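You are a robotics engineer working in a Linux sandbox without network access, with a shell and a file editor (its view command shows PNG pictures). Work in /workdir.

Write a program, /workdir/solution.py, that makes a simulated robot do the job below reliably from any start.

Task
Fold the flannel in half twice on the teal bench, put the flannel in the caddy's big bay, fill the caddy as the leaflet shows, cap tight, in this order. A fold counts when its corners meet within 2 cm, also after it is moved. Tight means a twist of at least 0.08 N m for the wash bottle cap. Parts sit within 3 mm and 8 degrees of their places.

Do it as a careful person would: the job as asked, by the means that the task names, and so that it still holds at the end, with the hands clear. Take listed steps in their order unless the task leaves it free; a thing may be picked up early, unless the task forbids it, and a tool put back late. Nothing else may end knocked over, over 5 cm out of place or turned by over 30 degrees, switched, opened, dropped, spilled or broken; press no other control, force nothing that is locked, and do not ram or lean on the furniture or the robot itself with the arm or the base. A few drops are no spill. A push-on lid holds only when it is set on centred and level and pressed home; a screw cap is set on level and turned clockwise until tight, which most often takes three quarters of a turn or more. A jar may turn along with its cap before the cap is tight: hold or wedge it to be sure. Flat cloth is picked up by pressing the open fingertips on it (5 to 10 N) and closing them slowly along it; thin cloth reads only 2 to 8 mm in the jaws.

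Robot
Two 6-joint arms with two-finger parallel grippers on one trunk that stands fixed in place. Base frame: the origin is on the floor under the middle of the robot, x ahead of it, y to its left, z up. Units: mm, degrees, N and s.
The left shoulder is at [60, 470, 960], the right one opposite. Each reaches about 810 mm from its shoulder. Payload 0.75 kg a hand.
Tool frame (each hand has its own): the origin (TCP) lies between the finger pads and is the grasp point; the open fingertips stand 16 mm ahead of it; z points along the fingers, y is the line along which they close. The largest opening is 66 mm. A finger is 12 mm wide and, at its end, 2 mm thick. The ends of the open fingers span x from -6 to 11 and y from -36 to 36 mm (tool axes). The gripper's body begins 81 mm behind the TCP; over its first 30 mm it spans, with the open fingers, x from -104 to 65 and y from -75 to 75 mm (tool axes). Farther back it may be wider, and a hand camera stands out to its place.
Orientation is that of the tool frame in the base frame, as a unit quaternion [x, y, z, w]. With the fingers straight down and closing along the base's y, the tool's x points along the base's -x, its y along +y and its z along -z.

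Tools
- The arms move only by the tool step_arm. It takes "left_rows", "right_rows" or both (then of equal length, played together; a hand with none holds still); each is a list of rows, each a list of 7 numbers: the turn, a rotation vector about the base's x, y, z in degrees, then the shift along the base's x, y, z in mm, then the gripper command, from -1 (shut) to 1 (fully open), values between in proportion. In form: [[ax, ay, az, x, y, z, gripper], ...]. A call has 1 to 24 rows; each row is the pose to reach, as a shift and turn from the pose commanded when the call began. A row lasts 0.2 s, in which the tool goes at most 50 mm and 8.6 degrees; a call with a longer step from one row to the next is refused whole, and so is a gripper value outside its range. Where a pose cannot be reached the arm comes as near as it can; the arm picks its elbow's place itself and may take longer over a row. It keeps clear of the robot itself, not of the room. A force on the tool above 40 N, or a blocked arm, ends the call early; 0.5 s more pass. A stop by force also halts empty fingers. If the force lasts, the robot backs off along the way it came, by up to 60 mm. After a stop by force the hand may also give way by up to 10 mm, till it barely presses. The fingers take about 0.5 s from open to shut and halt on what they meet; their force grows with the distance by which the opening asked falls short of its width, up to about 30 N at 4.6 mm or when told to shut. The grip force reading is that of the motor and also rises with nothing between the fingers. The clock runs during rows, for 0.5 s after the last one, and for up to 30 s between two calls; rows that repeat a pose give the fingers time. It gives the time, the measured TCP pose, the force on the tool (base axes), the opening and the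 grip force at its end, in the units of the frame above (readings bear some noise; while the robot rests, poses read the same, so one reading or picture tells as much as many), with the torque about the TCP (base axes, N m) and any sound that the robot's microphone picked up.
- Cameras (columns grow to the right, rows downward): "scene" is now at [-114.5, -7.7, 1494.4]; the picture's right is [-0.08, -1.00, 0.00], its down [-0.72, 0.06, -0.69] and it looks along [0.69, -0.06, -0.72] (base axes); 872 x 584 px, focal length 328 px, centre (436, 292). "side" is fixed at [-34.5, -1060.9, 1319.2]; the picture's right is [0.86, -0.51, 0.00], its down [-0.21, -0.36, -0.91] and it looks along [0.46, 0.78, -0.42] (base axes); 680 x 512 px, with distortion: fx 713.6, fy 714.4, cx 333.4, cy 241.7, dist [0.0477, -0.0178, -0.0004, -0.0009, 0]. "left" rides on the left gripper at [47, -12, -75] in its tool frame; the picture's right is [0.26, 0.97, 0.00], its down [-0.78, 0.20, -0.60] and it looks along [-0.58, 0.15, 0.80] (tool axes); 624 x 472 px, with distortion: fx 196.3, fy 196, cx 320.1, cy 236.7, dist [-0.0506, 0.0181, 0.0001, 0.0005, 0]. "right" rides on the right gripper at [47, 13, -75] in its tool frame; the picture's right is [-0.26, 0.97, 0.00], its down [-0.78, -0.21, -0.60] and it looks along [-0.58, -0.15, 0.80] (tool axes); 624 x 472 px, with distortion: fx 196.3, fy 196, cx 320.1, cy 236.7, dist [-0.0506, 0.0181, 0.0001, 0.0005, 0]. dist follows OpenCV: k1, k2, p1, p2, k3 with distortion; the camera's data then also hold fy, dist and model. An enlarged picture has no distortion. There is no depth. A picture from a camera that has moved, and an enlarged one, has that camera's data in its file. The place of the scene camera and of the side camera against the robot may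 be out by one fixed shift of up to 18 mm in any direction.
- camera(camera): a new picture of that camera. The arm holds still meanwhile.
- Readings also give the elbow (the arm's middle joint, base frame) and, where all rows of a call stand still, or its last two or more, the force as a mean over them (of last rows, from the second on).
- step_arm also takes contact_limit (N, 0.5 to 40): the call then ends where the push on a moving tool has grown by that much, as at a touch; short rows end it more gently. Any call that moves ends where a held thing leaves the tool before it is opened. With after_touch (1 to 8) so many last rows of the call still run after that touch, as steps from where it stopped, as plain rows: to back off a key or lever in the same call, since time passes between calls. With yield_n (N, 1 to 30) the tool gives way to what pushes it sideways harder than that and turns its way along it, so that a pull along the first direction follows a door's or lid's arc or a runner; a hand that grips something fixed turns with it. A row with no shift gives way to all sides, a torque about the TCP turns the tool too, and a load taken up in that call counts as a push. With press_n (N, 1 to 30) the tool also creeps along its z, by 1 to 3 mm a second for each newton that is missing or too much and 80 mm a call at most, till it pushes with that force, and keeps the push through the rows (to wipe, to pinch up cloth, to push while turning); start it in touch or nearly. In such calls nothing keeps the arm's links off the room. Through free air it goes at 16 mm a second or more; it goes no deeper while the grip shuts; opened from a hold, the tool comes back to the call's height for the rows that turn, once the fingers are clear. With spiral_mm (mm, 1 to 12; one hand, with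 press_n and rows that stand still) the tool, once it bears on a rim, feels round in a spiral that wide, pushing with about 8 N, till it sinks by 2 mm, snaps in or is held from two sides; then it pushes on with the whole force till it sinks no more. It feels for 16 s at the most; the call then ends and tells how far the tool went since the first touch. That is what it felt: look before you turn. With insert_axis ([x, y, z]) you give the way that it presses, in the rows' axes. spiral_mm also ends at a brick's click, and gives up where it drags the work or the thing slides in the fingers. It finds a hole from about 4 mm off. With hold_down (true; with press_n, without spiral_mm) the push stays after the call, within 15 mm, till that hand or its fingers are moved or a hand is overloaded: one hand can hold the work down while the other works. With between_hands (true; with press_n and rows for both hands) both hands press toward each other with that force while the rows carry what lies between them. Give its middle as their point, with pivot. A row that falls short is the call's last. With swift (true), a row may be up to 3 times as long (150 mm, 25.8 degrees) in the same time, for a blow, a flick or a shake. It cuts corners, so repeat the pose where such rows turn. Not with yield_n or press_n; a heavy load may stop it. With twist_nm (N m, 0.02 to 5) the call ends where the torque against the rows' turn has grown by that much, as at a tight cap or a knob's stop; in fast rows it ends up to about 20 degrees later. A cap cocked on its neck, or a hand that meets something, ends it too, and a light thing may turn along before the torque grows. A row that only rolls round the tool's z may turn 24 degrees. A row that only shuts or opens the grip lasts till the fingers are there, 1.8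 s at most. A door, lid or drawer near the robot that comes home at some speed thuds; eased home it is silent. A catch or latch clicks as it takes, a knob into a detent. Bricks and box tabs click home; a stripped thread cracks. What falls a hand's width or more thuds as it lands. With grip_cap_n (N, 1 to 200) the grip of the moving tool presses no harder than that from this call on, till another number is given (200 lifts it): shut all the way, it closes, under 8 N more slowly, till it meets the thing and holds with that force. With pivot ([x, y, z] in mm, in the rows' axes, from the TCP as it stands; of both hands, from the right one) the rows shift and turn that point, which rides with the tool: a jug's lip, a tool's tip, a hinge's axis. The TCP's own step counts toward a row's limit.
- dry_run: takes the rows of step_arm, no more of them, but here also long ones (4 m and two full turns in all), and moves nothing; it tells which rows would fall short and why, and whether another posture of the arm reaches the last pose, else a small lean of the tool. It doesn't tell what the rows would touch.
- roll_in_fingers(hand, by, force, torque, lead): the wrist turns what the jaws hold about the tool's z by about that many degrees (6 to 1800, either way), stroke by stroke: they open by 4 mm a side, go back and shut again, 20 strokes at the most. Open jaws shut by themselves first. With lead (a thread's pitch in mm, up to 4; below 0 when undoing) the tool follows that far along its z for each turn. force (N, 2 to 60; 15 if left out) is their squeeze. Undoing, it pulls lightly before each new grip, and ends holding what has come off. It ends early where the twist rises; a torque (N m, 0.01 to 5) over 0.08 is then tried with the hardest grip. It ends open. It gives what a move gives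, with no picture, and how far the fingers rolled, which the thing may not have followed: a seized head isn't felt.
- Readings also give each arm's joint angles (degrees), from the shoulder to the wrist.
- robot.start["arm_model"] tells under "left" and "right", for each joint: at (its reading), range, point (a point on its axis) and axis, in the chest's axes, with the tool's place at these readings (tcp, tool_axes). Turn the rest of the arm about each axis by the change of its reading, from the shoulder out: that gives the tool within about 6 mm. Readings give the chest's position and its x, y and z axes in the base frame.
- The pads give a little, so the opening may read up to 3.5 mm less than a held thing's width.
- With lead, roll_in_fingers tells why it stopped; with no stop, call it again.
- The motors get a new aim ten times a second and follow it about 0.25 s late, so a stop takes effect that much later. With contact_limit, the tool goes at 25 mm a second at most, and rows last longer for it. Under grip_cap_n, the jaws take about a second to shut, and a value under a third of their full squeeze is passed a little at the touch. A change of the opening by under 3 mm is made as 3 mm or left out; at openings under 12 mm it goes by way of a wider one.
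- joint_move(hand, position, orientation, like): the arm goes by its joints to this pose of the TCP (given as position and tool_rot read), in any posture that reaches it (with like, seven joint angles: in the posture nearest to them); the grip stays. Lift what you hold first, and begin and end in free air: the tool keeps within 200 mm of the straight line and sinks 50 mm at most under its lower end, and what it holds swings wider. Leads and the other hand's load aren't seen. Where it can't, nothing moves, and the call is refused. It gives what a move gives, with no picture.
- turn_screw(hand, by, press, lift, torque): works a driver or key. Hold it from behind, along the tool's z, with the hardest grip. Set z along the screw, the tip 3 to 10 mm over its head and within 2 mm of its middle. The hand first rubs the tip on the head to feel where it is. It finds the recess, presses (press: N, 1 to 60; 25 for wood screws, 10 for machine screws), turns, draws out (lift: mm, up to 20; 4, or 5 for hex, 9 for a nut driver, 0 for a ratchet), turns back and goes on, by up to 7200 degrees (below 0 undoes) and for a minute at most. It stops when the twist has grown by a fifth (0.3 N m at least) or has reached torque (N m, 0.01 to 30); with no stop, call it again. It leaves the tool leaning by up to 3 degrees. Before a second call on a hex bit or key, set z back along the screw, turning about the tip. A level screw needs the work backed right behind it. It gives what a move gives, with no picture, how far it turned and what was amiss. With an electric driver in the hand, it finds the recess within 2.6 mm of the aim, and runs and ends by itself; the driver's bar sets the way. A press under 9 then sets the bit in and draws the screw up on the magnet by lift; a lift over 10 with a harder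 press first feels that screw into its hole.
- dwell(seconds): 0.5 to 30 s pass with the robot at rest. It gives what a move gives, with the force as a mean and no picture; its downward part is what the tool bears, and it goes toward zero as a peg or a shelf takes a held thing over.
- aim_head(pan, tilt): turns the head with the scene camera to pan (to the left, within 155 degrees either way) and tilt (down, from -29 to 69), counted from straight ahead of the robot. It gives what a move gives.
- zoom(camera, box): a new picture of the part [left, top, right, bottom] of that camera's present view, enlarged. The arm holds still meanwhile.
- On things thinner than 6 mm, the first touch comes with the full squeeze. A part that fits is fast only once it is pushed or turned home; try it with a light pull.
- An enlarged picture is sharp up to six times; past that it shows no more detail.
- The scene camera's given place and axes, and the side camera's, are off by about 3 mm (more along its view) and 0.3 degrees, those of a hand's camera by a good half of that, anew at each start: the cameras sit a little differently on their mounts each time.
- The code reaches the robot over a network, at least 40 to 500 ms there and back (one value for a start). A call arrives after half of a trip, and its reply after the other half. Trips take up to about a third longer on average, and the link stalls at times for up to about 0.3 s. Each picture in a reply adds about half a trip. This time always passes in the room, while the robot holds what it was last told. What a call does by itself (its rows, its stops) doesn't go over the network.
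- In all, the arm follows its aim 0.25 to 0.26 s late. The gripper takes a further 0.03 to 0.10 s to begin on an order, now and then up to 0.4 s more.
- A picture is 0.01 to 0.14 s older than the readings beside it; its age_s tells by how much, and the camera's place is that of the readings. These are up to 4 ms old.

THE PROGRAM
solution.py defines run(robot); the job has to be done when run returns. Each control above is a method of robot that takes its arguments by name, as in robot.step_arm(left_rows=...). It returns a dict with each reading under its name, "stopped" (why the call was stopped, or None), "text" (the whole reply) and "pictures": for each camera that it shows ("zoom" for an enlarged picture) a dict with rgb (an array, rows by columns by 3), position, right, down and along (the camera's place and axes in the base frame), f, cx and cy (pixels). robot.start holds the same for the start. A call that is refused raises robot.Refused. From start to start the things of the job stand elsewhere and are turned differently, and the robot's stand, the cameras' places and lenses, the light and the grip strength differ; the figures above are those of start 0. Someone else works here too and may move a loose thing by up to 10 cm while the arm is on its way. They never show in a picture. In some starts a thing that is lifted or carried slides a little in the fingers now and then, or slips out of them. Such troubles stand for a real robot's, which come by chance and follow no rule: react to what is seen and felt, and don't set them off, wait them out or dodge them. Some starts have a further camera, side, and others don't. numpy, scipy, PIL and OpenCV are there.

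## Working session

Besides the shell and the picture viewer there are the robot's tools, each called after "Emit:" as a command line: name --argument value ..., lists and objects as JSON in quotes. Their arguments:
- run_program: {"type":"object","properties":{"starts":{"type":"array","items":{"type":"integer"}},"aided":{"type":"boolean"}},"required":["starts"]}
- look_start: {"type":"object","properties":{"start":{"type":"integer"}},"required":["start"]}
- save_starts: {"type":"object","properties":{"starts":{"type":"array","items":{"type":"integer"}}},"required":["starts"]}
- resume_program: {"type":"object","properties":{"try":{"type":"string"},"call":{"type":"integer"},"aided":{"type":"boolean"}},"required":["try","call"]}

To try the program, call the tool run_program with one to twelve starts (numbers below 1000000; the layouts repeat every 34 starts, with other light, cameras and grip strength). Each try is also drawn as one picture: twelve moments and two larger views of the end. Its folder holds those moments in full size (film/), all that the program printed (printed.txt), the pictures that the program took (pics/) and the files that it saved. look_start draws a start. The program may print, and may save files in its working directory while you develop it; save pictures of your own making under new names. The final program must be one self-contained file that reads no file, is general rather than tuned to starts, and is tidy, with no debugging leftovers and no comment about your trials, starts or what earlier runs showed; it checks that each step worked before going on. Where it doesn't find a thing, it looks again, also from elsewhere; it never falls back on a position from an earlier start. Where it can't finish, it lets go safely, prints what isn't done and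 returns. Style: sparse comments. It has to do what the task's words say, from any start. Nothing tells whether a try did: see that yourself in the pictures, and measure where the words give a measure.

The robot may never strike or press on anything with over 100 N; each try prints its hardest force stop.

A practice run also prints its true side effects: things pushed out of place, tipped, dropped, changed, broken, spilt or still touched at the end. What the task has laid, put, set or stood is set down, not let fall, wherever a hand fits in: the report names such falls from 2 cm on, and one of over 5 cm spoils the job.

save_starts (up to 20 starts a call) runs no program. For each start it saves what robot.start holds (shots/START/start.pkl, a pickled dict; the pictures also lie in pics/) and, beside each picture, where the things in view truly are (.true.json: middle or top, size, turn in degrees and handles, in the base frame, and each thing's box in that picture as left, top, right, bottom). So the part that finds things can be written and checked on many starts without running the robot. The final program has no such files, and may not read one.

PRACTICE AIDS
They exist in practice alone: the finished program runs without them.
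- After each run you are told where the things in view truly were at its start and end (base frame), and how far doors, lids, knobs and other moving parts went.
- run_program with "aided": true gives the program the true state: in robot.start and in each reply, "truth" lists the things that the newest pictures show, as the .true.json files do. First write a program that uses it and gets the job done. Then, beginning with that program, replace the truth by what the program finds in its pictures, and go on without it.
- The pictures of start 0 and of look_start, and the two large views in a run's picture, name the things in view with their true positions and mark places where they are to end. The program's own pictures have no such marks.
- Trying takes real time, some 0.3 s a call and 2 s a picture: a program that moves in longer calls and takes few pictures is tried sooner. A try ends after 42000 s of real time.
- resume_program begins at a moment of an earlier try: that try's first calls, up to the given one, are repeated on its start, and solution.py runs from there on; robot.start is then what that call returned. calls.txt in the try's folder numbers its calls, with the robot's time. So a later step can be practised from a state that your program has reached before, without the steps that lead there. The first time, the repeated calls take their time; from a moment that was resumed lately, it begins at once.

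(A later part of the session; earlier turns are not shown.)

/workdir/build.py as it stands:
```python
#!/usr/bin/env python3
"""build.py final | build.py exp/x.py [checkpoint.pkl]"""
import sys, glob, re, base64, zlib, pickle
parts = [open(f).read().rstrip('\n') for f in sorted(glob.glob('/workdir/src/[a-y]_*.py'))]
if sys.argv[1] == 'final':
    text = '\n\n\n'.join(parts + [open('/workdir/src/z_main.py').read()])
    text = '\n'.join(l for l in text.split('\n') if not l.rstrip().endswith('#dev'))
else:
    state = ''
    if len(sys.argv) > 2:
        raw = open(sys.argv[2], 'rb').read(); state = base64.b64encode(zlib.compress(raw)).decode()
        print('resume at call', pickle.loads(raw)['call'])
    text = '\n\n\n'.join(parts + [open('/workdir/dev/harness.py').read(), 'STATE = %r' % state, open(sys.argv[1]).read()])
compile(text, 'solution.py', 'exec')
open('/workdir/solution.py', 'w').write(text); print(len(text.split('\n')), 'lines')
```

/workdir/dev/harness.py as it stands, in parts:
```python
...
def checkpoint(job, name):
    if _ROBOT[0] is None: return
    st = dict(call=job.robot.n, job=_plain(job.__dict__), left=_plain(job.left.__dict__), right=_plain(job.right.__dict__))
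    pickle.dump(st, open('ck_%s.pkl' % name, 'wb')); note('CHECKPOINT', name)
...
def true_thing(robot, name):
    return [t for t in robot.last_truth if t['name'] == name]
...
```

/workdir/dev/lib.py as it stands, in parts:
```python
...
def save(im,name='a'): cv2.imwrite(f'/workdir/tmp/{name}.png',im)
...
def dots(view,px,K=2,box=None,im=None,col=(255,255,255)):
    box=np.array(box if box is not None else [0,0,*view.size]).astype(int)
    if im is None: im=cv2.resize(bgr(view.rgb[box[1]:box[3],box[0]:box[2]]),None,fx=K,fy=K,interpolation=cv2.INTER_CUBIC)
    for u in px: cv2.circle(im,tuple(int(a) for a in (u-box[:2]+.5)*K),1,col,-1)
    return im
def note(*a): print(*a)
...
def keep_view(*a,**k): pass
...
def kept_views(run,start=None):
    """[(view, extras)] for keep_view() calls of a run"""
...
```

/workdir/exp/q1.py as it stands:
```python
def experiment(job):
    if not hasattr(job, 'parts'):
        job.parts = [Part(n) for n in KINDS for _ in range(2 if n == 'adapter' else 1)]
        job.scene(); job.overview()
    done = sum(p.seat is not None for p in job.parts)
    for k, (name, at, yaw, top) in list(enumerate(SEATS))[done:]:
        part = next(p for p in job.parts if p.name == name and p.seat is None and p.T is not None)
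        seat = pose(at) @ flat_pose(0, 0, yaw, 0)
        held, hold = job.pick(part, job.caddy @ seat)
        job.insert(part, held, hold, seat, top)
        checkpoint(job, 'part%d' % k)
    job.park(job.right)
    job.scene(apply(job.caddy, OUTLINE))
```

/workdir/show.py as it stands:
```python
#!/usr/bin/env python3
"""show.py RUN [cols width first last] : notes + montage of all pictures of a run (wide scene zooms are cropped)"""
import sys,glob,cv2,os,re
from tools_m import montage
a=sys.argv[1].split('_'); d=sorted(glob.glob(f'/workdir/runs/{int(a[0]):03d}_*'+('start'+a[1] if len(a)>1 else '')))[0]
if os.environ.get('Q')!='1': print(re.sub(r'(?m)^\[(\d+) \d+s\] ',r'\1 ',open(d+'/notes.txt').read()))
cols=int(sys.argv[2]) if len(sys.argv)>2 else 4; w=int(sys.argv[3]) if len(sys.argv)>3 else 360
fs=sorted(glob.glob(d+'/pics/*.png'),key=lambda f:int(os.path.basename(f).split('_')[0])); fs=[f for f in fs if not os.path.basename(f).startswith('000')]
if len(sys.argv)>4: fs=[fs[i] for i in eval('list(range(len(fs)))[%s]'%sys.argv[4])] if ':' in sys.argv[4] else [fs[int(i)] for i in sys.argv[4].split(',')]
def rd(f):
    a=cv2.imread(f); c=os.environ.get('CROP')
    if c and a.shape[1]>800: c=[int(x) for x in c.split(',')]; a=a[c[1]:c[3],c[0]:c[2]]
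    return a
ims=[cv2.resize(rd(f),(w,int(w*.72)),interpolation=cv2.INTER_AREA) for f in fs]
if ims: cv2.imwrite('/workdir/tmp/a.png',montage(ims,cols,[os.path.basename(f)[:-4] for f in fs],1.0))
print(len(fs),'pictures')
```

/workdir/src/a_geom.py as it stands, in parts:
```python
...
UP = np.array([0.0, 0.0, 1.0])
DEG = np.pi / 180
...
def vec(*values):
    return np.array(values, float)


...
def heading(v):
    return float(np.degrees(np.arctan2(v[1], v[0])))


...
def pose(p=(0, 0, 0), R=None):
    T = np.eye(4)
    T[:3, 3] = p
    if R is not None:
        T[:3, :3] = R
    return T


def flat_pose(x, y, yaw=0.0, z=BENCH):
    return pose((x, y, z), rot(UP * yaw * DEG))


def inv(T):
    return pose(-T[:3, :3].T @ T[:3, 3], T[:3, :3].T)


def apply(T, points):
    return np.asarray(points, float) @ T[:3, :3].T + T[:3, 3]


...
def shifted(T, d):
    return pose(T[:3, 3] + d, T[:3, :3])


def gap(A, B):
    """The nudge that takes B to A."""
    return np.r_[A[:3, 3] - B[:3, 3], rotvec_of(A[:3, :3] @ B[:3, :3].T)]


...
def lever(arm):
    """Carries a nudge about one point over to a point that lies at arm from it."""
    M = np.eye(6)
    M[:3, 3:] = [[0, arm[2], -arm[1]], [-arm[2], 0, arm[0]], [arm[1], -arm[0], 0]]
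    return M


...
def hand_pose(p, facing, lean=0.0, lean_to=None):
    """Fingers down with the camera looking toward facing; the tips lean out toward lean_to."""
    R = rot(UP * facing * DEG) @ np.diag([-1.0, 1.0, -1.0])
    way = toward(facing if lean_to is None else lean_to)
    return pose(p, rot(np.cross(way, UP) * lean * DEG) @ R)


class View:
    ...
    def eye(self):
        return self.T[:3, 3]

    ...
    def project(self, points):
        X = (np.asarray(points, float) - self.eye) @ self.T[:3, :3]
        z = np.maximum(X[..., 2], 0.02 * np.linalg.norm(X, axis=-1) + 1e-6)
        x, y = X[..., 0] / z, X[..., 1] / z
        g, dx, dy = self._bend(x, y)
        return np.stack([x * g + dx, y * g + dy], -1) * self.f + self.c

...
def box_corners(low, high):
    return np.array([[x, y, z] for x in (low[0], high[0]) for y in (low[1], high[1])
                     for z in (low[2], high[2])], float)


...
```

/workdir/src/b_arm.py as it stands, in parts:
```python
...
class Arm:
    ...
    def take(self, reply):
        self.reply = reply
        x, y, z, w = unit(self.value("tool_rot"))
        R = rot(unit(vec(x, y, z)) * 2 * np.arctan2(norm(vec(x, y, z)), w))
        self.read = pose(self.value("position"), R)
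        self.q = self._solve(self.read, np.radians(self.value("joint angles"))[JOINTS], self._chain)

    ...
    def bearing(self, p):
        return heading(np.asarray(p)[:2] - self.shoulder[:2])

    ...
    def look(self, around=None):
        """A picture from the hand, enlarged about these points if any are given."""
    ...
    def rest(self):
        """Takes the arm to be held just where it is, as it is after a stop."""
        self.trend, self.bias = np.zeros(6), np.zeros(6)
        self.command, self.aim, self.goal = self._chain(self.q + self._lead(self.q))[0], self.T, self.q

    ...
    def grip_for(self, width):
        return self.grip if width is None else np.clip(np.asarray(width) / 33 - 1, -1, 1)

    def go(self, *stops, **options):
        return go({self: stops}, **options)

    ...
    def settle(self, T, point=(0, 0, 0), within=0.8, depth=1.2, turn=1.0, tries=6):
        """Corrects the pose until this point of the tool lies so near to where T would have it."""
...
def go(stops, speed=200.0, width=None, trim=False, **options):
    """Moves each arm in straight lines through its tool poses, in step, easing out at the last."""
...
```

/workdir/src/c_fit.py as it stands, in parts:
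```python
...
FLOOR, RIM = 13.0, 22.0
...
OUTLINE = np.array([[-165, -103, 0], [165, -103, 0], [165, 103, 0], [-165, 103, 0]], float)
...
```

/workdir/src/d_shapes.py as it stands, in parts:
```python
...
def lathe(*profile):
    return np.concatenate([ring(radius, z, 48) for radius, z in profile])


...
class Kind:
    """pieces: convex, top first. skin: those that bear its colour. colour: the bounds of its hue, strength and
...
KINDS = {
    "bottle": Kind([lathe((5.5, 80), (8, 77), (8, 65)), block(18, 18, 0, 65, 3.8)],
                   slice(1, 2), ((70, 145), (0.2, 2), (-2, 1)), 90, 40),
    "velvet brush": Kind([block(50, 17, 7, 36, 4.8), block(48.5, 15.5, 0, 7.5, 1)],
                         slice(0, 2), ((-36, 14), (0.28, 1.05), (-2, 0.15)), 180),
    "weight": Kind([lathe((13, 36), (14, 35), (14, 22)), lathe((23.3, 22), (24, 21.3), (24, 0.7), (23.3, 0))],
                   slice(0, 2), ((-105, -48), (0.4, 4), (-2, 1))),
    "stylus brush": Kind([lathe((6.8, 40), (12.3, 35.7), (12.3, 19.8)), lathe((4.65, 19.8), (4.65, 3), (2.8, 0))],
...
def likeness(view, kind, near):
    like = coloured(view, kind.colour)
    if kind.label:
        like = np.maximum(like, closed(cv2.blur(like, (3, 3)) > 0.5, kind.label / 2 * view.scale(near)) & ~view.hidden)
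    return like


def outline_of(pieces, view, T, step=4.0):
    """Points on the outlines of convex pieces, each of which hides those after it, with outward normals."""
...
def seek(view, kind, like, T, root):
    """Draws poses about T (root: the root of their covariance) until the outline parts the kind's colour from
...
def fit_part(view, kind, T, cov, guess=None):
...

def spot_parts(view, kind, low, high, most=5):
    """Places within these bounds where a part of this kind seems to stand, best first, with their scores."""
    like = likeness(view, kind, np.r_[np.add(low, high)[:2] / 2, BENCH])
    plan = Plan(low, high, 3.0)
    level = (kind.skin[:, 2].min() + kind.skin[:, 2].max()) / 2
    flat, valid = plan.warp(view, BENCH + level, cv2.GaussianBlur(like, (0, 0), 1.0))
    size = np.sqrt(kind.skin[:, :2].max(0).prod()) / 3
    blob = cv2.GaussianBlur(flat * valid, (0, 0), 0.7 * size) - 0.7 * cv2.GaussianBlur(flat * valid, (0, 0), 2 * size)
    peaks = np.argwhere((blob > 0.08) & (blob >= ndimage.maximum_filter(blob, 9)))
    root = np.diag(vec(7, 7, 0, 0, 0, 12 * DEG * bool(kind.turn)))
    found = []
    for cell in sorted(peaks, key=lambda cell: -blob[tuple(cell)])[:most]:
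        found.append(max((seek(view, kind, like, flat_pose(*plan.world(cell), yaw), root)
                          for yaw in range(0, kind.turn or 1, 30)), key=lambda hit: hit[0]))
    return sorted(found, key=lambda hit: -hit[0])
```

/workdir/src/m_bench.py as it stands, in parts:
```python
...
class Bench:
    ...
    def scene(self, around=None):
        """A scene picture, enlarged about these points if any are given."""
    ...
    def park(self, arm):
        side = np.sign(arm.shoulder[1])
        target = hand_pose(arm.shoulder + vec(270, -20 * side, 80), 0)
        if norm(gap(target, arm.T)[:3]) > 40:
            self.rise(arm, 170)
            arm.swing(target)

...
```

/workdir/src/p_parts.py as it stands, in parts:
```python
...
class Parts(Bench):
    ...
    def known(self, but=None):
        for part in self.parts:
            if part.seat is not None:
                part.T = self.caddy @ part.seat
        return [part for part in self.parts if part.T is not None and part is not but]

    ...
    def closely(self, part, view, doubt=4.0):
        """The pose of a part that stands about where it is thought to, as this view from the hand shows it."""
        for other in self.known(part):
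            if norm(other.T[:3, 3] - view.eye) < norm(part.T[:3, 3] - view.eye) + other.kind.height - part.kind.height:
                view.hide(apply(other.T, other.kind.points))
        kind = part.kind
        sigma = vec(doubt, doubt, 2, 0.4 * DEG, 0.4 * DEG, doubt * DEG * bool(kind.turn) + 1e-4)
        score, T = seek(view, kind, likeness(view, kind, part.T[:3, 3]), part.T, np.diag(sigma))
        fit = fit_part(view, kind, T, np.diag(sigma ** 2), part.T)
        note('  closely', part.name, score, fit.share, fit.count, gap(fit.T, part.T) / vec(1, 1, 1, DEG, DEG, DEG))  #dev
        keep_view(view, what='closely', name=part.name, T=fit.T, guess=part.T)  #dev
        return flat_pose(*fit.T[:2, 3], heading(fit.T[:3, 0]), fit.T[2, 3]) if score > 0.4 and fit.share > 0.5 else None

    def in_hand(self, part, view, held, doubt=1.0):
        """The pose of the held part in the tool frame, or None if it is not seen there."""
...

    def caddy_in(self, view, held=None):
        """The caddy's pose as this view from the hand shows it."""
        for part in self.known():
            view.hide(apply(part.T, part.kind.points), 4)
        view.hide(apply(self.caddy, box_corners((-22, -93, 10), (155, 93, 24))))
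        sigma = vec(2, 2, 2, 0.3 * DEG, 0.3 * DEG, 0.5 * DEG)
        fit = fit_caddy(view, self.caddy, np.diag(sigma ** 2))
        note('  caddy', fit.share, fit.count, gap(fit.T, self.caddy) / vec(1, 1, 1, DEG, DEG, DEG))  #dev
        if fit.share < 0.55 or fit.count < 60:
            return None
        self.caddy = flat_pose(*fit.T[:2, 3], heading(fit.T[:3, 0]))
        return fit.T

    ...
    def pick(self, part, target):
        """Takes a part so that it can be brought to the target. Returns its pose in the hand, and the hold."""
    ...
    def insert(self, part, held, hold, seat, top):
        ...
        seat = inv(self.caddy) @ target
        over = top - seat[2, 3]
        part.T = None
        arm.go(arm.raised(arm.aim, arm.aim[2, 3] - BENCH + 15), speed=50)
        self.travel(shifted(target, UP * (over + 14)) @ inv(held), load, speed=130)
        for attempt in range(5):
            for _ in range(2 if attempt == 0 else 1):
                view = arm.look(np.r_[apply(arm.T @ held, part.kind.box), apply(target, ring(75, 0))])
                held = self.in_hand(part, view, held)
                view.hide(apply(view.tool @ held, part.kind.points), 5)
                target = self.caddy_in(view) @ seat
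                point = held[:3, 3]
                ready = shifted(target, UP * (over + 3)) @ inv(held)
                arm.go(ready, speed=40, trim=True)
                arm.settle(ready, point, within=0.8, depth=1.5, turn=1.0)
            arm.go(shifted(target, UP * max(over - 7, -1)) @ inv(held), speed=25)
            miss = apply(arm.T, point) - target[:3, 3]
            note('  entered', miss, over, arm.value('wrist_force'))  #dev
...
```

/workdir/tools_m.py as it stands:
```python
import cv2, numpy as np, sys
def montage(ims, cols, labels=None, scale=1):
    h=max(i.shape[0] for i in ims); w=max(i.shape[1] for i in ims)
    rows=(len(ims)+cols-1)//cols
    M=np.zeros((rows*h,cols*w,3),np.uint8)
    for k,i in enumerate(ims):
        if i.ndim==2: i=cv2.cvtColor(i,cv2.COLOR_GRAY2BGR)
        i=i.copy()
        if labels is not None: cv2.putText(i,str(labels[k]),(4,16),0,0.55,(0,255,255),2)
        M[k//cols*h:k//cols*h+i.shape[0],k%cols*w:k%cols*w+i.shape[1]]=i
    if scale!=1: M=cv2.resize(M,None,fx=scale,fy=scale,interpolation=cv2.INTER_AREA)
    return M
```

View /workdir/tmp/a.png

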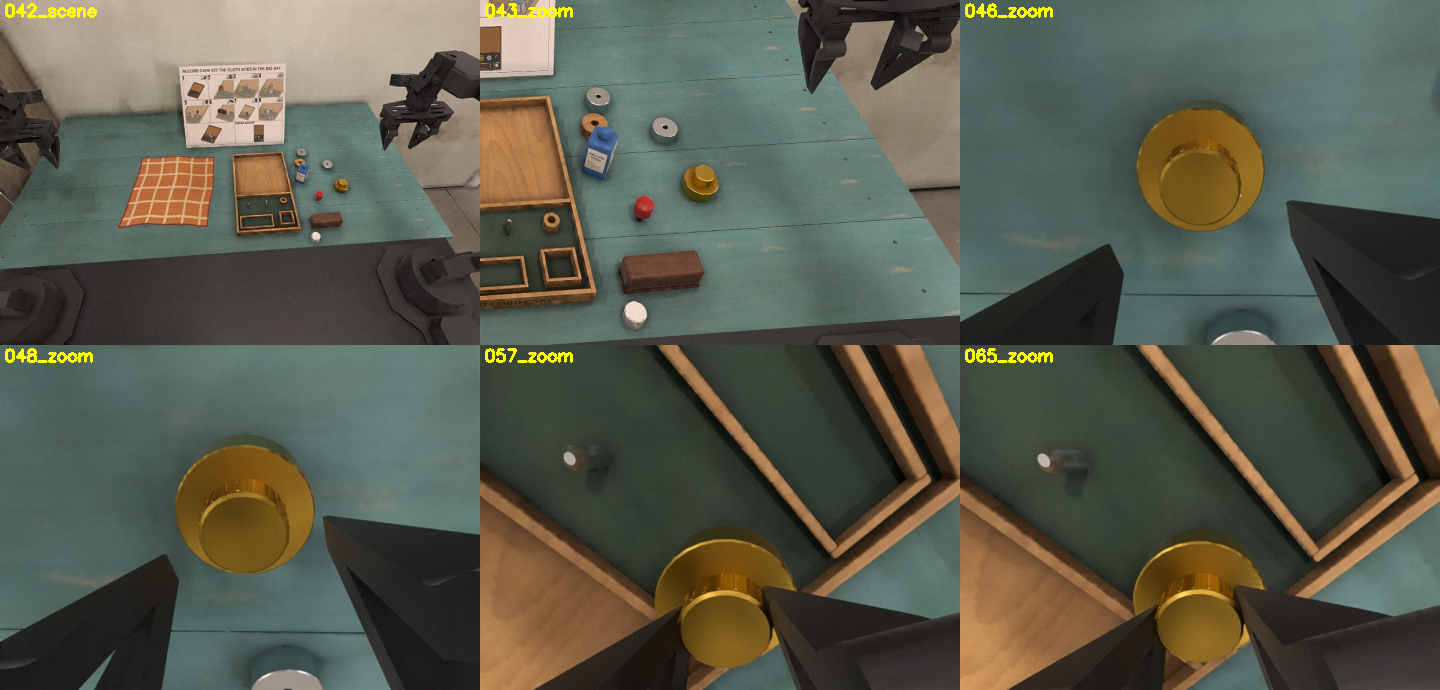

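```bash
cd /workdir && cat > dev/fits.py <<'EOF'
exec(open('/workdir/dev/lib.py').read())
a=sys.argv[1].split('_'); V=[(v,x) for v,x in kept_views(int(a[0]),int(a[1]) if len(a)>1 else None) if 'T' in x]
cols=int(sys.argv[2]); W=int(sys.argv[3])
if len(sys.argv)>4: V=eval('V[%s]'%sys.argv[4]) if ':' in sys.argv[4] else [V[int(i)] for i in sys.argv[4].split(',')]
ims=[];labs=[]
for v,x in V:
    kind=KINDS[x['name']]; px=outline_of(kind.pieces,v,x['T'],4)[1]; allp=v.project(apply(x['T'],kind.points))
    c=(allp.min(0)+allp.max(0))/2; h=max(np.ptp(allp,axis=0))*.65+6; box=np.clip(np.r_[c-h,c+h],0,np.r_[v.size,v.size]).astype(int)
    K=W/max(box[2:]-box[:2]); rgb=v.rgb.copy(); rgb[v.hidden]=rgb[v.hidden]*.7+(40,0,40); v.rgb=rgb
    im=dots(v,px,K,box,col=(0,255,0)); out=np.zeros((W+1,W+1,3),np.uint8); out[:im.shape[0],:im.shape[1]]=im; ims.append(out); labs.append(os.path.basename(x['file'])[5:8]+x['what'])
save(montage(ims,cols,labs,1.0))
EOF
python3 dev/fits.py 30 4 400
```

```text
(no output)
```

View /workdir/tmp/a.png

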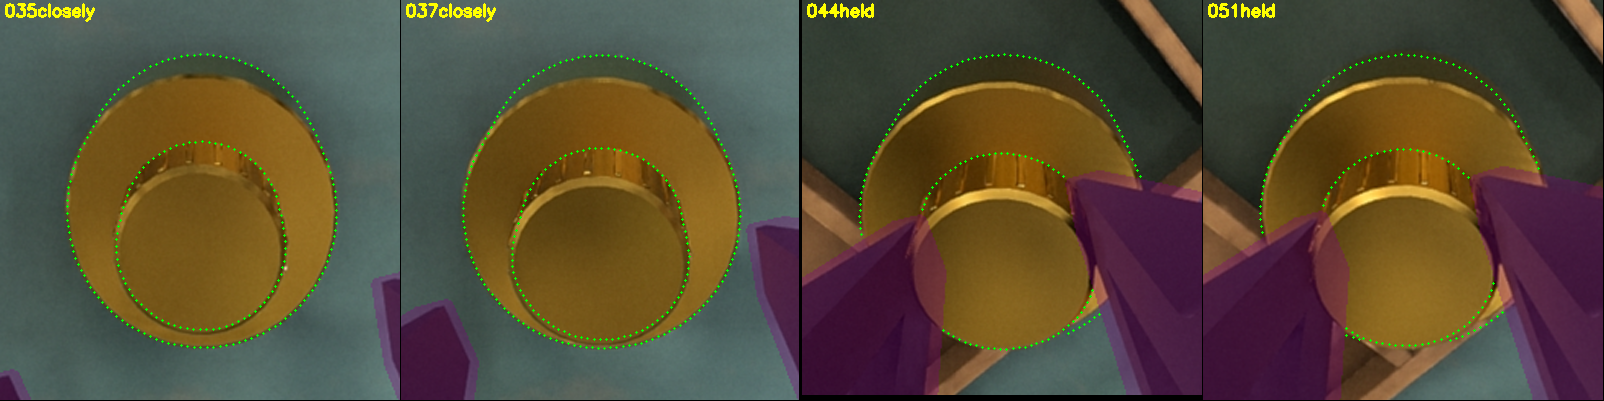

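```bash
cd /workdir && python3 - <<'EOF'
import re
s=open('src/d_shapes.py').read()
s=s.replace('''    "weight": Kind([lathe((13, 36), (14, 35), (14, 22)), lathe((23.3, 22), (24, 21.3), (24, 0.7), (23.3, 0))],
                   slice(0, 2), ((-105, -48), (0.4, 4), (-2, 1))),''','''    "weight": Kind([lathe((13, 36), (14, 35)), lathe((14, 35), (14, 22)), lathe((23.3, 22), (24, 21.3)),
                    lathe((24, 21.3), (24, 0.7), (23.3, 0))], slice(0, 4), ((-105, -48), (0.4, 4), (-2, 1))),''')
open('src/d_shapes.py','w').write(s)
s=open('src/p_parts.py').read()
s=s.replace("                held = self.in_hand(part, view, held)\n","                seen = self.in_hand(part, view, held)\n                held = held if seen is None else seen\n")
open('src/p_parts.py','w').write(s)
EOF
./build.py exp/q1.py runs/028_start9/ck_cal.pkl
```

```text
resume at call 31
1381 lines
```

Emit:
resume_program --try "028_start9" --call 31 --aided true

```text
start 9: the program ran to its end; ended at 301 s after 166 calls; force stops 0; side effects: none; picture: runs/031_start9/film.png
truly, at the start (base frame, mm): flannel middle [475.0, 216.0, 741.0], its own corners [[327.0, 381.0, 741.0], [310.0, 80.0, 741.0], [613.0, 57.0, 741.0], [630.0, 358.0, 743.0]], 100% lying open; teal bench top [570.0, 30.0, 740.0], turned -90.0 degrees; caddy's big bay top [501.0, -120.0, 748.0], turned -90.0 degrees; velvet record brush middle [295.0, -314.0, 758.0], turned -89.0 degrees; record wash bottle middle [475.0, -273.0, 780.0], turned -32.0 degrees; record weight middle [428.0, -413.0, 758.0], turned -83.0 degrees; spindle adapter middle [529.0, -392.0, 749.0], turned 111.0 degrees; spindle adapter middle [599.0, -304.0, 749.0], turned 91.0 degrees; stylus brush middle [384.0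, -315.0, 760.0], turned -133.0 degrees; wash bottle cap middle [245.0, -268.0, 749.0], turned -85.0 degrees; brush stand middle [545.0, -285.0, 749.0], turned 180.0 degrees; record care caddy middle [435.0, -120.0, 761.0], turned -90.0 degrees
truly, at the end (base frame, mm): flannel middle [475.0, 216.0, 741.0], its own corners [[327.0, 381.0, 741.0], [310.0, 80.0, 741.0], [613.0, 57.0, 741.0], [630.0, 358.0, 743.0]], 100% lying open; teal bench top [570.0, 30.0, 740.0], turned -90.0 degrees; caddy's big bay top [502.0, -120.0, 748.0], turned -90.0 degrees; velvet record brush middle [306.0, -83.0, 772.0], turned -90.0 degrees; record wash bottle middle [308.0, -183.0, 794.0], turned 0.0 degrees; record weight middle [368.0, -59.0, 772.0], turned -39.0 degrees; spindle adapter middle [368.0, -124.0, 781.0], turned 142.0 degrees; spindle adapter middle [368.0, -123.0, 763.0], turned 137.0 degrees; stylus brush middle [374.0, -183.0, 774.0], turned -118.0 degrees; wash bottle cap middle [245.0, -268.0, 749.0], turned -85.0 degrees; brush stand middle [545.0, -285.0, 749.0], turned 180.0 degrees; record care caddy middle [436.0, -120.0, 761.0], turned -90.0 degrees
```

```bash
cd /workdir && ./show.py 31 6 260 | grep -v stock
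```

```text
33 pick weight 0.95 tilt 0.00 facing 15.00 (29, 28, True, 30, 0)
35   closely weight 0.80 0.77 289 [ 1.29 -1.   -3.88  0.02  0.13 -0.  ]
37   closely weight 0.75 0.32 123 [ 1.87 -0.55 -1.5   0.2   0.45  0.  ]
40 pick weight 0.95 tilt 0.00 facing 15.00 (29, 28, True, 30, 0)
42   closely weight 0.81 0.81 301 [ 1.39 -0.9  -3.83  0.06  0.16 -0.  ]
44   closely weight 0.75 0.35 133 [ 2.28 -0.55 -1.72 -0.09  0.3   0.  ]
47 pick weight 0.95 tilt 0.00 facing 15.00 (29, 28, True, 30, 0)
49   closely weight 0.81 0.81 303 [ 1.21 -0.9  -4.09  0.14  0.24  0.  ]
51   closely weight 0.77 0.64 245 [ 0.09 -0.01 -0.04 -0.07  0.26 -0.  ]
52    settle [-1.2   0.5   0.78] [-0.05  0.06  0.06]
53    settle [-0.44  1.    1.36] [0.16 0.11 0.51]
54    settle [ 1.5   1.12 -0.04] [ 0.07 -0.02  0.63]
55    settle [2.65 0.62 0.63] [ 0.25 -0.46  0.29]
56    settle [ 0.75 -0.88  0.93] [ 0.26 -0.45  0.19]
58   gripped 27.20 23.00 [-0.75 -0.98 -0.94]
62   in hand weight 0.86 0.66 176 [ 0.04 -0.13 -0.94 -0.51 -1.26  0.3 ]
62   caddy 0.81 176 [ 0.41 -0.55 -0.13 -0.14 -0.14 -0.05]
63    settle [1.4  3.66 3.2 ] [ 0.3  -0.4   0.31]
64    settle [0.29 0.68 0.69] [ 0.3  -0.38  0.25]
65   in hand weight 0.86 0.46 128 [-1.41 -1.19  0.23  2.5  -3.16  0.33]
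65   caddy 0.86 201 [-0.16 -0.09  0.17 -0.07 -0.15 -0.07]
66    settle [-1.2  -0.89  0.87] [ 0.03 -0.06  0.17]
67    settle [-0.6  -0.5   1.37] [ 0.03 -0.07  0.16]
68   entered [ 0.65  1.3  13.4 ] 17.50 [ 1.7 -0.9  0.1]
69   down [0.44 1.08 0.06] [ 0.5 -1.2 -0.4]
71 CHECKPOINT part0
71 pick adapter 20.05 tilt 0.00 facing 0.00 (9.5, 38, True, 20, 0)
73   closely adapter 1.00 0.89 186 [ 1.71 -1.42 -2.06  0.08 -0.18  0.  ]
75   closely adapter 1.00 0.92 189 [-0.13  0.05  0.01  0.07 -0.19 -0.  ]
76    settle [-0.64  0.77 -0.95] [0.07 0.21 0.02]
77    settle [ 1.38 -1.09  0.24] [ 0.19 -0.02 -0.22]
78    settle [ 2.07 -1.27  0.75] [ 0.08 -0.36 -0.21]
79    settle [ 0.79 -0.63  1.43] [ 0.2  -0.48 -0.19]
80    settle [ 0.59 -0.23  1.23] [ 0.2  -0.48 -0.18]
82   gripped 37.30 18.30 [-0.66 -0.2  -1.23]
86   in hand adapter 0.73 0.70 116 [ 0.24 -0.13  0.68 -2.71 -0.46  0.33]
86   caddy 0.75 236 [ 0.24  0.26  0.25  0.01 -0.17 -0.01]
87    settle [1.38 1.28 1.3 ] [-0.03 -0.45  0.07]
88    settle [0.29 2.14 0.23] [ 0.43 -0.35  0.2 ]
89    settle [-0.41  0.34 -0.17] [ 0.44 -0.35  0.21]
90   in hand adapter 0.72 0.68 115 [ 0.13 -0.23 -0.    3.1   2.32  0.58]
90   caddy 0.71 169 [-0.08  0.09 -0.21  0.03 -0.08  0.11]
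91    settle [-1.54 -2.65 -0.75] [-0.27  0.12  0.19]
92    settle [ 0.25 -0.92 -1.34] [-0.42  0.17  0.18]
93    settle [ 0.67 -0.5   0.48] [-0.58  0.21  0.16]
94    settle [1.7  1.72 0.64] [-0.07 -0.06  0.06]
95    settle [1.01 1.82 1.44] [-0.07 -0.07  0.06]
96    settle [-0.3   0.04  0.34] [-0.07 -0.06  0.08]
97   entered [ 1.56  1.3  25.82] 29.50 [-1.3 -1.9  6.9]
98   down [ 1.06  0.98 -0.52] [-1.4 -2.6  5.4]
100 CHECKPOINT part1
100 pick adapter 8.28 tilt 0.00 facing 15.00 (9.5, 38, True, 20, 0)
102   closely adapter 1.00 0.73 153 [ 1.21 -1.67 -2.33  0.05  0.12 -0.  ]
104   closely adapter 1.00 0.75 156 [ 0.26 -0.   -0.17 -0.05 -0.1   0.  ]
105    settle [ 1.12 -0.07  0.97] [-0.02 -0.12 -0.15]
106    settle [1.49 0.19 1.65] [ 0.03 -0.46 -0.14]
107    settle [0.49 0.4  0.24] [ 0.04 -0.46 -0.13]
109   gripped 36.90 17.90 [-0.65  0.25 -0.25]
112   in hand adapter 0.92 0.98 159 [-0.1  -0.33 -0.9  -0.34 -1.22 -0.22]
112   caddy 0.75 287 [ 0.2   0.03  0.13  0.05 -0.1  -0.05]
113    settle [2.01 1.   0.08] [ 0.26 -0.24 -0.21]
114    settle [0.55 0.13 0.38] [ 0.31 -0.35 -0.2 ]
115   in hand adapter 0.90 0.92 150 [-0.    0.02 -0.06 -0.06 -0.09  0.01]
115   caddy 0.80 325 [-0.18  0.06  0.04  0.04 -0.08 -0.01]
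116    settle [-1.78 -1.72 -0.61] [-0.49  0.39 -0.11]
117    settle [-0.98 -0.63 -0.72] [-0.49  0.39 -0.11]
118    settle [ 0.11  0.33 -0.83] [-0.34  0.33 -0.11]
119   entered [ 0.2  -0.22  4.81] 11.50 [-3.9 -4.2  2.4]
120   down [ 0.65 -0.38 -1.01] [0.8 0.7 2. ]
122 CHECKPOINT part2
122 pick stylus brush 1.84 tilt 0.00 facing 30.00 (27.5, 24.6, True, 15, 0)
124   closely stylus brush 1.00 0.96 98 [ 1.21 -1.02 -1.17  0.02 -0.01  0.  ]
126   closely stylus brush 1.00 0.99 104 [ 0.12  0.22 -0.35  0.   -0.   -0.  ]
127    settle [ 0.18 -0.22 -0.08] [ 0.06 -0.01 -0.  ]
129   gripped 23.80 13.60 [-0.06 -0.26  0.08]
132   in hand stylus brush 0.95 0.95 61 [ 0.74 -0.85 -0.92  1.24  1.52  0.35]
132   caddy 0.80 181 [ 0.08  0.09  0.38  0.18 -0.04 -0.05]
133    settle [-0.9  -1.03 -0.6 ] [-0.04  0.17  0.11]
134    settle [ 0.34 -0.41  0.53] [-0.3   0.17 -0.01]
135   in hand stylus brush 0.93 0.98 60 [ 0.69 -0.33  0.21  0.86  1.89  0.07]
135   caddy 0.83 172 [ 0.1  -0.13  0.23  0.16 -0.02  0.01]
136    settle [-0.37 -0.3  -1.08] [0.1  0.02 0.23]
137   entered [ 0.12 -0.42  8.82] 15.00 [-0.2  0.   2.4]
138   down [ 0.32 -0.65 -0.4 ] [0.2 0.1 2.4]
140 CHECKPOINT part3
140 pick velvet brush 11.21 tilt 0.00 facing 91.47 (22, 34, False, 20, 0)
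142   closely velvet brush 1.00 0.85 263 [ 2.64 -1.78 -2.36  0.29  0.11 -0.16]
144   closely velvet brush 1.00 0.82 270 [ 0.18 -0.39 -0.65 -0.18 -0.06 -0.05]
145    settle [-0.38 -0.99 -0.25] [ 0.09 -0.15  0.24]
146    settle [-0.26 -0.79  0.27] [ 0.01 -0.24 -0.08]
148   gripped 33.30 18.30 [ 0.78  0.19 -0.27]
151   in hand velvet brush 0.90 0.82 218 [-0.83 -0.06 -1.37  0.02  0.71 -0.02]
151   caddy 0.79 67 [ 0.36 -0.22 -0.69  0.   -0.07  0.02]
152    settle [ 0.36 -1.98 -0.22] [-0.14 -0.04 -0.03]
153    settle [0.81 0.42 0.97] [ 0.19 -0.2  -0.03]
154    settle [0.51 0.72 0.87] [ 0.19 -0.2  -0.03]
155    settle [0.62 1.47 1.35] [ 0.44 -0.28 -0.11]
156    settle [0.42 1.27 1.45] [ 0.44 -0.28 -0.11]
157    settle [-0.16  0.14  0.14] [ 0.53 -0.35 -0.01]
158   in hand velvet brush 0.73 0.59 153 [ 2.59  0.71 -3.2   1.33  2.88  1.01]
158   caddy 0.81 73 [-0.1  -0.23 -0.43  0.02 -0.04 -0.  ]
159    settle [ 0.17 -2.82 -2.53] [ 0.07  0.23 -0.04]
160    settle [ 0.17 -3.3  -1.98] [-0.42  0.38 -0.13]
161    settle [0.94 0.24 0.93] [-0.35  0.28 -0.24]
162    settle [0.85 0.34 1.03] [-0.35  0.27 -0.07]
163    settle [1.22 2.19 1.93] [ 0.   -0.2  -0.33]
164    settle [1.21 2.15 2.22] [ 0.26 -0.43 -0.33]
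165    settle [0.84 1.74 1.68] [ 0.59 -0.58 -0.16]
166   entered [-0.01 -0.23  4.67] 9.00 [-2.1 -3.   9.5]
167   down [0.11 0.03 4.17] [-4.7 -4.3 13.4]
169 CHECKPOINT part4
169 pick bottle 4.92 tilt 0.00 facing 57.53 (48, 36, False, 15, 0)
171   closely bottle 0.77 0.67 190 [ 1.2   0.46 -0.32  0.99 -0.37  0.38]
173   closely bottle 0.78 0.70 211 [ 0.61 -0.33  0.2   0.96 -0.57 -0.23]
174    settle [0.82 0.31 0.08] [0.05 0.18 0.16]
176   gripped 34.90 13.20 [-0.65 -0.38 -0.08]
179   in hand bottle 0.69 0.74 178 [ 1.78 -0.65  0.49  0.06  1.08  0.3 ]
179   caddy 0.89 227 [ 0.17  0.73 -0.38 -0.12  0.01 -0.03]
180    settle [ 0.49 -0.78  0.37] [ 0.37 -0.09  0.21]
181    settle [ 0.32 -1.01  0.71] [ 0.13 -0.18  0.04]
182    settle [ 0.02 -0.04  0.99] [ 0.21 -0.1  -0.04]
183   in hand bottle 0.51 0.39 95 [-5.6   1.08 -0.56 -0.57 -6.23 -2.03]
183   caddy 0.89 208 [ 0.21  0.18 -0.61 -0.19 -0.03  0.  ]
184    settle [0.74 0.37 1.18] [ 0.07 -0.22  0.04]
185    settle [1.84 1.67 0.86] [ 0.32 -0.46  0.04]
186    settle [0.91 1.62 0.78] [ 0.33 -0.62 -0.03]
187    settle [-2.56 -1.3   0.79] [-0.18  0.01  0.28]
188    settle [-1.44 -0.7   0.28] [-0.26  0.09  0.36]
189    settle [-1.05 -0.49 -0.22] [-0.26  0.1   0.36]
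190    settle [0.16 1.1  0.08] [-0.27  0.09  0.35]
191   entered [0.47 0.54 8.83] 15.00 [0.7 0.1 1.4]
192   down [-0.18  0.95 -0.75] [0.6 0.4 4.8]
194 CHECKPOINT part5
197 END wall 272.67 cpu 23.60

33 pictures
```

```bash
cd /workdir && python3 dev/fits.py 31 7 220
```

```text
(no output)
```

View /workdir/tmp/a.png

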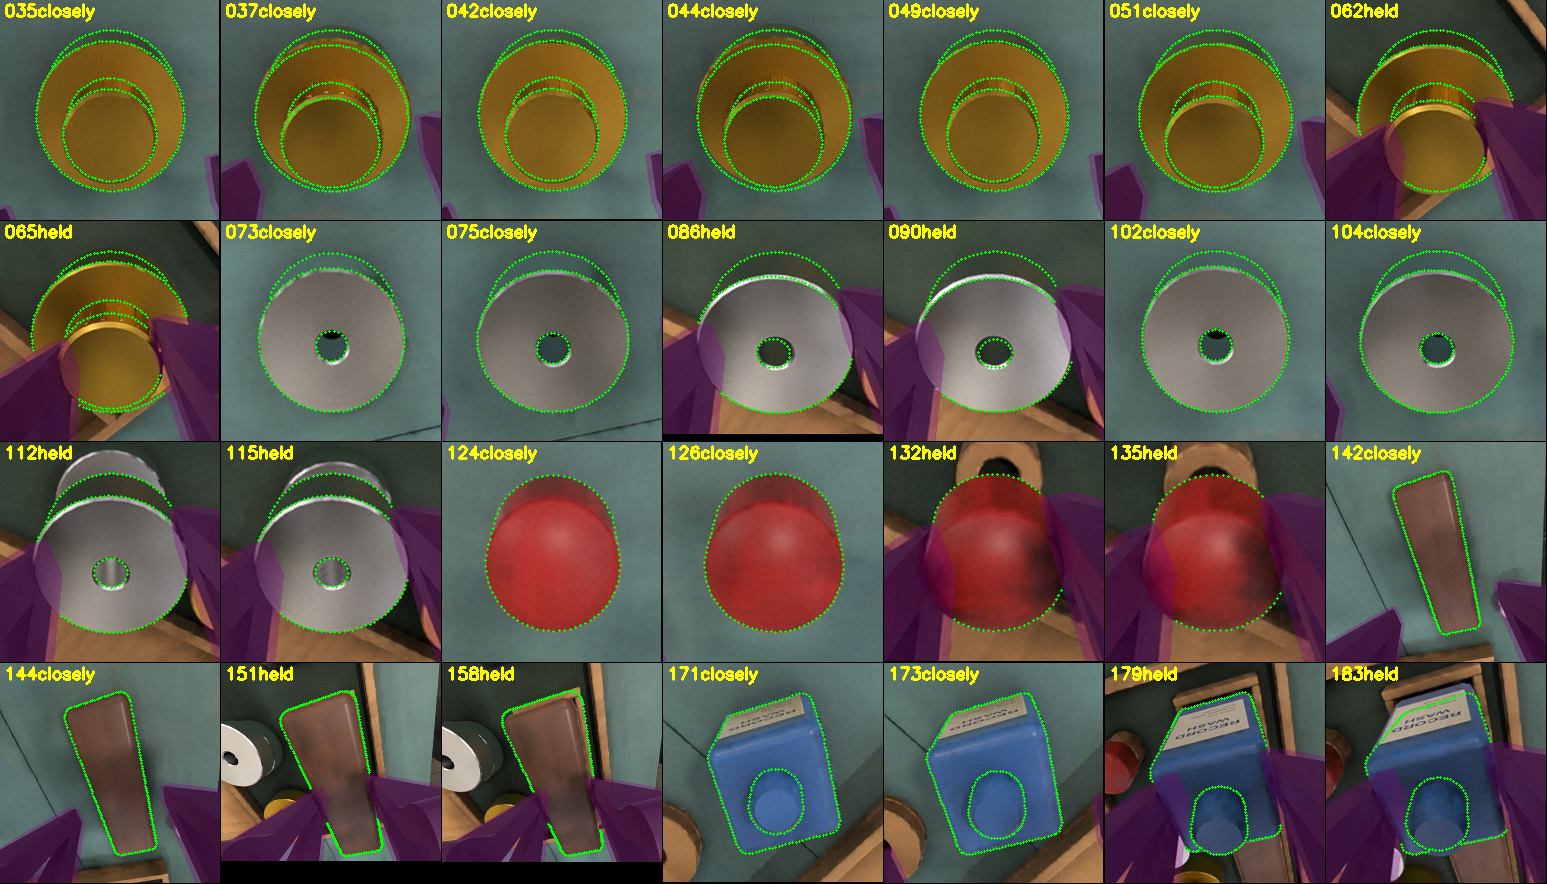

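```bash
cd /workdir && python3 - <<'EOF'
s=open('src/d_shapes.py').read()
s=s.replace('''def spot_parts(''','''def locate(view, kind, guess, root):
    """The best fit of a part about guess (root: the root of its covariance), and how much of its colour is there."""
    like = likeness(view, kind, guess[:3, 3])
    cov = root @ root.T
    fits = [fit_part(view, kind, guess, cov)]
    for width in (0.5, 1.0):
        if max(fit.share for fit in fits) < 0.8:
            fits.append(fit_part(view, kind, seek(view, kind, like, guess, root * width)[1], cov, guess))
    best = max(fits, key=lambda fit: fit.share + 0.04 * (fit is fits[0]))
    return best, seek(view, kind, like, best.T, np.diag(vec(0.3, 0.3, 0.3, 0, 0, 0)))[0]


def spot_parts(''')
open('src/d_shapes.py','w').write(s)
EOF
cat > dev/q2.py <<'EOF'
exec(open('/workdir/dev/lib.py').read())
PAD=vec(3.5,0,11)
for v,x in kept_views(int(sys.argv[1])):
    if 'T' not in x: continue
    kind=KINDS[x['name']]; guess=x['guess']; t0=time.time()
    if x['what']=='held':
        axes = np.kron(np.eye(2), v.tool[:3, :3])
        root = lever(guess[:3, 3] - apply(v.tool, PAD)) @ axes @ np.diag(vec(1.5, 0.6, 1.5, 1.5 * DEG, 2.5 * DEG, 1.5 * DEG))
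    else: root=np.diag(vec(4,4,2,.3*DEG,.3*DEG,4*DEG*bool(kind.turn)+1e-4))
    fit,sc=locate(v,kind,guess,root)
    print(x['file'][-7:-4],x['what'],x['name'],'%.2f %.2f'%(fit.share,sc),gap(fit.T,guess)/vec(1,1,1,DEG,DEG,DEG),'%.1fs'%(time.time()-t0))
EOF
python3 dev/q2.py 31
```

```text
035 closely weight 0.79 0.77 [ 1.28 -1.   -3.84  0.03  0.12 -0.  ] 0.2s
037 closely weight 0.69 0.72 [ 0.17 -0.06 -0.34  0.02 -0.13  0.  ] 0.2s
042 closely weight 0.80 0.73 [ 1.42 -0.9  -3.87  0.02  0.09 -0.  ] 0.2s
044 closely weight 0.66 0.73 [ 0.07 -0.27 -0.41 -0.11  0.17 -0.  ] 0.2s
049 closely weight 0.81 0.78 [ 1.24 -0.92 -4.13  0.07  0.1   0.  ] 0.1s
051 closely weight 0.70 0.73 [ 0.03 -0.08  0.11 -0.07 -0.1  -0.  ] 0.1s
062 held weight 0.70 0.76 [-0.07 -0.43  2.72  0.6  -0.4  -0.04] 0.1s
065 held weight 0.70 0.64 [-0.21 -0.32  2.01 -0.54 -0.08 -0.06] 0.1s
073 closely adapter 0.88 1.00 [ 1.69 -1.43 -2.05  0.03 -0.11  0.  ] 0.0s
075 closely adapter 0.91 0.99 [-0.16  0.05  0.03  0.04 -0.13 -0.  ] 0.0s
086 held adapter 0.70 0.69 [ 0.09 -0.54 -0.76 -1.86 -0.61  0.04] 0.1s
090 held adapter 0.84 0.63 [ 0.21  0.06 -0.15 -0.65 -2.14  0.15] 0.0s
102 closely adapter 0.70 1.00 [ 1.28 -1.7  -2.45  0.02  0.03 -0.  ] 0.1s
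104 closely adapter 0.75 0.99 [ 0.23  0.   -0.14 -0.03 -0.04  0.  ] 0.1s
112 held adapter 0.96 0.93 [ 0.31 -0.16  0.89  1.06 -0.63 -0.05] 0.0s
115 held adapter 0.92 0.95 [-0.01  0.01  0.06  0.1  -0.03 -0.01] 0.0s
124 closely stylus brush 0.96 0.97 [ 1.21 -1.03 -1.16  0.01 -0.    0.  ] 0.0s
126 closely stylus brush 0.99 1.00 [ 0.12  0.22 -0.35 -0.   -0.    0.  ] 0.0s
132 held stylus brush 0.94 0.87 [ 0.03 -0.77  0.97 -1.13  0.23 -0.  ] 0.0s
135 held stylus brush 0.97 1.00 [-0.06 -0.23 -0.08 -0.67  0.11  0.06] 0.0s
142 closely velvet brush 0.83 0.99 [ 2.66 -1.84 -2.38  0.16  0.06 -0.18] 0.1s
144 closely velvet brush 0.82 0.99 [ 0.01 -0.09  0.09  0.3   0.03  0.02] 0.1s
151 held velvet brush 0.82 0.90 [ 0.11  0.85  1.35 -0.7  -0.05  0.01] 0.1s
158 held velvet brush 0.72 0.49 [ 0.16  0.17  0.09 -0.57 -0.18 -0.34] 0.2s
171 closely bottle 0.82 0.76 [ 1.24  0.65 -2.4   0.64 -0.17  0.44] 0.1s
173 closely bottle 0.82 0.75 [ 0.42 -0.11 -1.22  0.73 -0.17 -0.04] 0.1s
179 held bottle 0.73 0.61 [ 0.62 -1.77 -0.49 -1.08 -0.03 -0.24] 0.1s
183 held bottle 0.76 0.40 [-0.02 -0.02 -0.09  0.    0.04 -0.1 ] 0.1s
```

```bash
cd /workdir && python3 - <<'EOF'
s=open('src/p_parts.py').read()
a=s.index("        sigma = vec(doubt, doubt, 2,"); b=s.index("    def caddy_in(")
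s=s[:a]+'''        fit, score = locate(view, kind, part.T, np.diag(
            vec(doubt, doubt, 2, 0.3 * DEG, 0.3 * DEG, doubt * DEG * bool(kind.turn) + 1e-4)))
        note('  closely', part.name, score, fit.share, fit.count, gap(fit.T, part.T) / vec(1, 1, 1, DEG, DEG, DEG))  #dev
        keep_view(view, what='closely', name=part.name, T=fit.T, guess=part.T)  #dev
        return flat_pose(*fit.T[:2, 3], heading(fit.T[:3, 0]), fit.T[2, 3]) if score > 0.4 and fit.share > 0.5 else None

    def in_hand(self, part, view, held):
        """The pose of the held part in the tool frame, or None if it is not seen there."""
        guess = view.tool @ held
        axes = lever(guess[:3, 3] - apply(view.tool, PAD)) @ np.kron(np.eye(2), view.tool[:3, :3])
        for doubt in ((1, 0.4, 1.5, 0.8, 1.2, 0.8), (4, 0.6, 4, 2, 8, 3)):
            fit, score = locate(view, part.kind, guess, axes @ np.diag(doubt * vec(1, 1, 1, DEG, DEG, DEG)))
            note('  in hand', part.name, score, fit.share, fit.count, gap(inv(view.tool) @ fit.T, held) / vec(1, 1, 1, DEG, DEG, DEG))  #dev
            keep_view(view, what='held', name=part.name, T=fit.T, guess=guess)  #dev
            if fit.share > 0.58 and fit.count > 30:
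                return inv(view.tool) @ fit.T
        return None

'''+s[b:]
open('src/p_parts.py','w').write(s)
EOF
cat > exp/q2.py <<'EOF'
def experiment(job):
    arm = job.right
    bottle = next(p for p in job.parts if p.name == 'bottle'); cap = next(p for p in job.parts if p.name == 'cap')
    seat = bottle.seat @ pose((0, 0, 68))
    held, hold = job.pick(cap, job.caddy @ seat)
    job.insert(cap, held, hold, seat, FLOOR + 80)
    checkpoint(job, 'capon')
    job.known()
    T = job.closely(cap, arm.look(apply(cap.T, cap.kind.box) + box_corners([-20] * 3, [20] * 3)), 2)
    note('cap', T[:3, 3] - bottle.T[:3, 3], true_thing(job.robot, 'wash bottle cap'), true_thing(job.robot, 'record wash bottle'))
    G = hand_pose(T[:3, 3] + UP * 20, arm.bearing(T[:3, 3]))
    arm.go(shifted(G, UP * 30), width=42); arm.go(G, speed=40, trim=True); arm.settle(G, within=0.7, depth=1.5, turn=0.7)
    checkpoint(job, 'capready')
    r = job.robot.roll_in_fingers(hand='right', by=720, force=15, torque=0.15, lead=3); note(r['text']); arm.take(r)
    arm.look(apply(cap.T, cap.kind.box) + box_corners([-20] * 3, [20] * 3))
    note('cap', true_thing(job.robot, 'wash bottle cap'), true_thing(job.robot, 'record wash bottle'))
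    arm.rest(); arm.grip = arm.grip_for(arm.width); arm.go(shifted(arm.aim, UP * 40), width=45)
    job.park(job.right)
    job.scene(apply(job.caddy, OUTLINE))
EOF
./build.py exp/q2.py runs/031_start9/ck_part5.pkl
```

```text
resume at call 194
1398 lines
```

Emit:
resume_program --try "031_start9" --call 194 --aided true

```text
start 9: the program ran to its end; ended at 422 s after 48 calls; force stops 0; side effects: none; picture: runs/032_start9/film.png
truly, at the start (base frame, mm): flannel middle [475.0, 216.0, 741.0], its own corners [[327.0, 381.0, 741.0], [310.0, 80.0, 741.0], [613.0, 57.0, 741.0], [630.0, 358.0, 743.0]], 100% lying open; teal bench top [570.0, 30.0, 740.0], turned -90.0 degrees; caddy's big bay top [501.0, -120.0, 748.0], turned -90.0 degrees; velvet record brush middle [295.0, -314.0, 758.0], turned -89.0 degrees; record wash bottle middle [475.0, -273.0, 780.0], turned -32.0 degrees; record weight middle [428.0, -413.0, 758.0], turned -83.0 degrees; spindle adapter middle [529.0, -392.0, 749.0], turned 111.0 degrees; spindle adapter middle [599.0, -304.0, 749.0], turned 91.0 degrees; stylus brush middle [384.0, -315.0, 760.0], turned -133.0 degrees; wash bottle cap middle [245.0, -268.0, 749.0], turned -85.0 degrees; brush stand middle [545.0, -285.0, 749.0], turned 180.0 degrees; record care caddy middle [435.0, -120.0, 761.0], turned -90.0 degrees
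truly, at the end (base frame, mm): flannel middle [475.0, 216.0, 741.0], its own corners [[327.0, 381.0, 741.0], [310.0, 80.0, 741.0], [613.0, 57.0, 741.0], [630.0, 358.0, 743.0]], 100% lying open; teal bench top [570.0, 30.0, 740.0], turned -90.0 degrees; caddy's big bay top [502.0, -120.0, 748.0], turned -90.0 degrees; velvet record brush middle [306.0, -83.0, 772.0], turned -90.0 degrees; record wash bottle middle [308.0, -183.0, 794.0], turned 0.0 degrees; record weight middle [368.0, -59.0, 772.0], turned -39.0 degrees; spindle adapter middle [368.0, -124.0, 781.0], turned 142.0 degrees; spindle adapter middle [368.0, -123.0, 763.0], turned 137.0 degrees; stylus brush middle [374.0, -183.0, 774.0], turned -118.0 degrees; wash bottle cap middle [308.0, -183.0, 834.0], turned -80.0 degrees; brush stand middle [545.0, -285.0, 749.0], turned 180.0 degrees; record care caddy middle [436.0, -120.0, 761.0], turned -90.0 degrees
```

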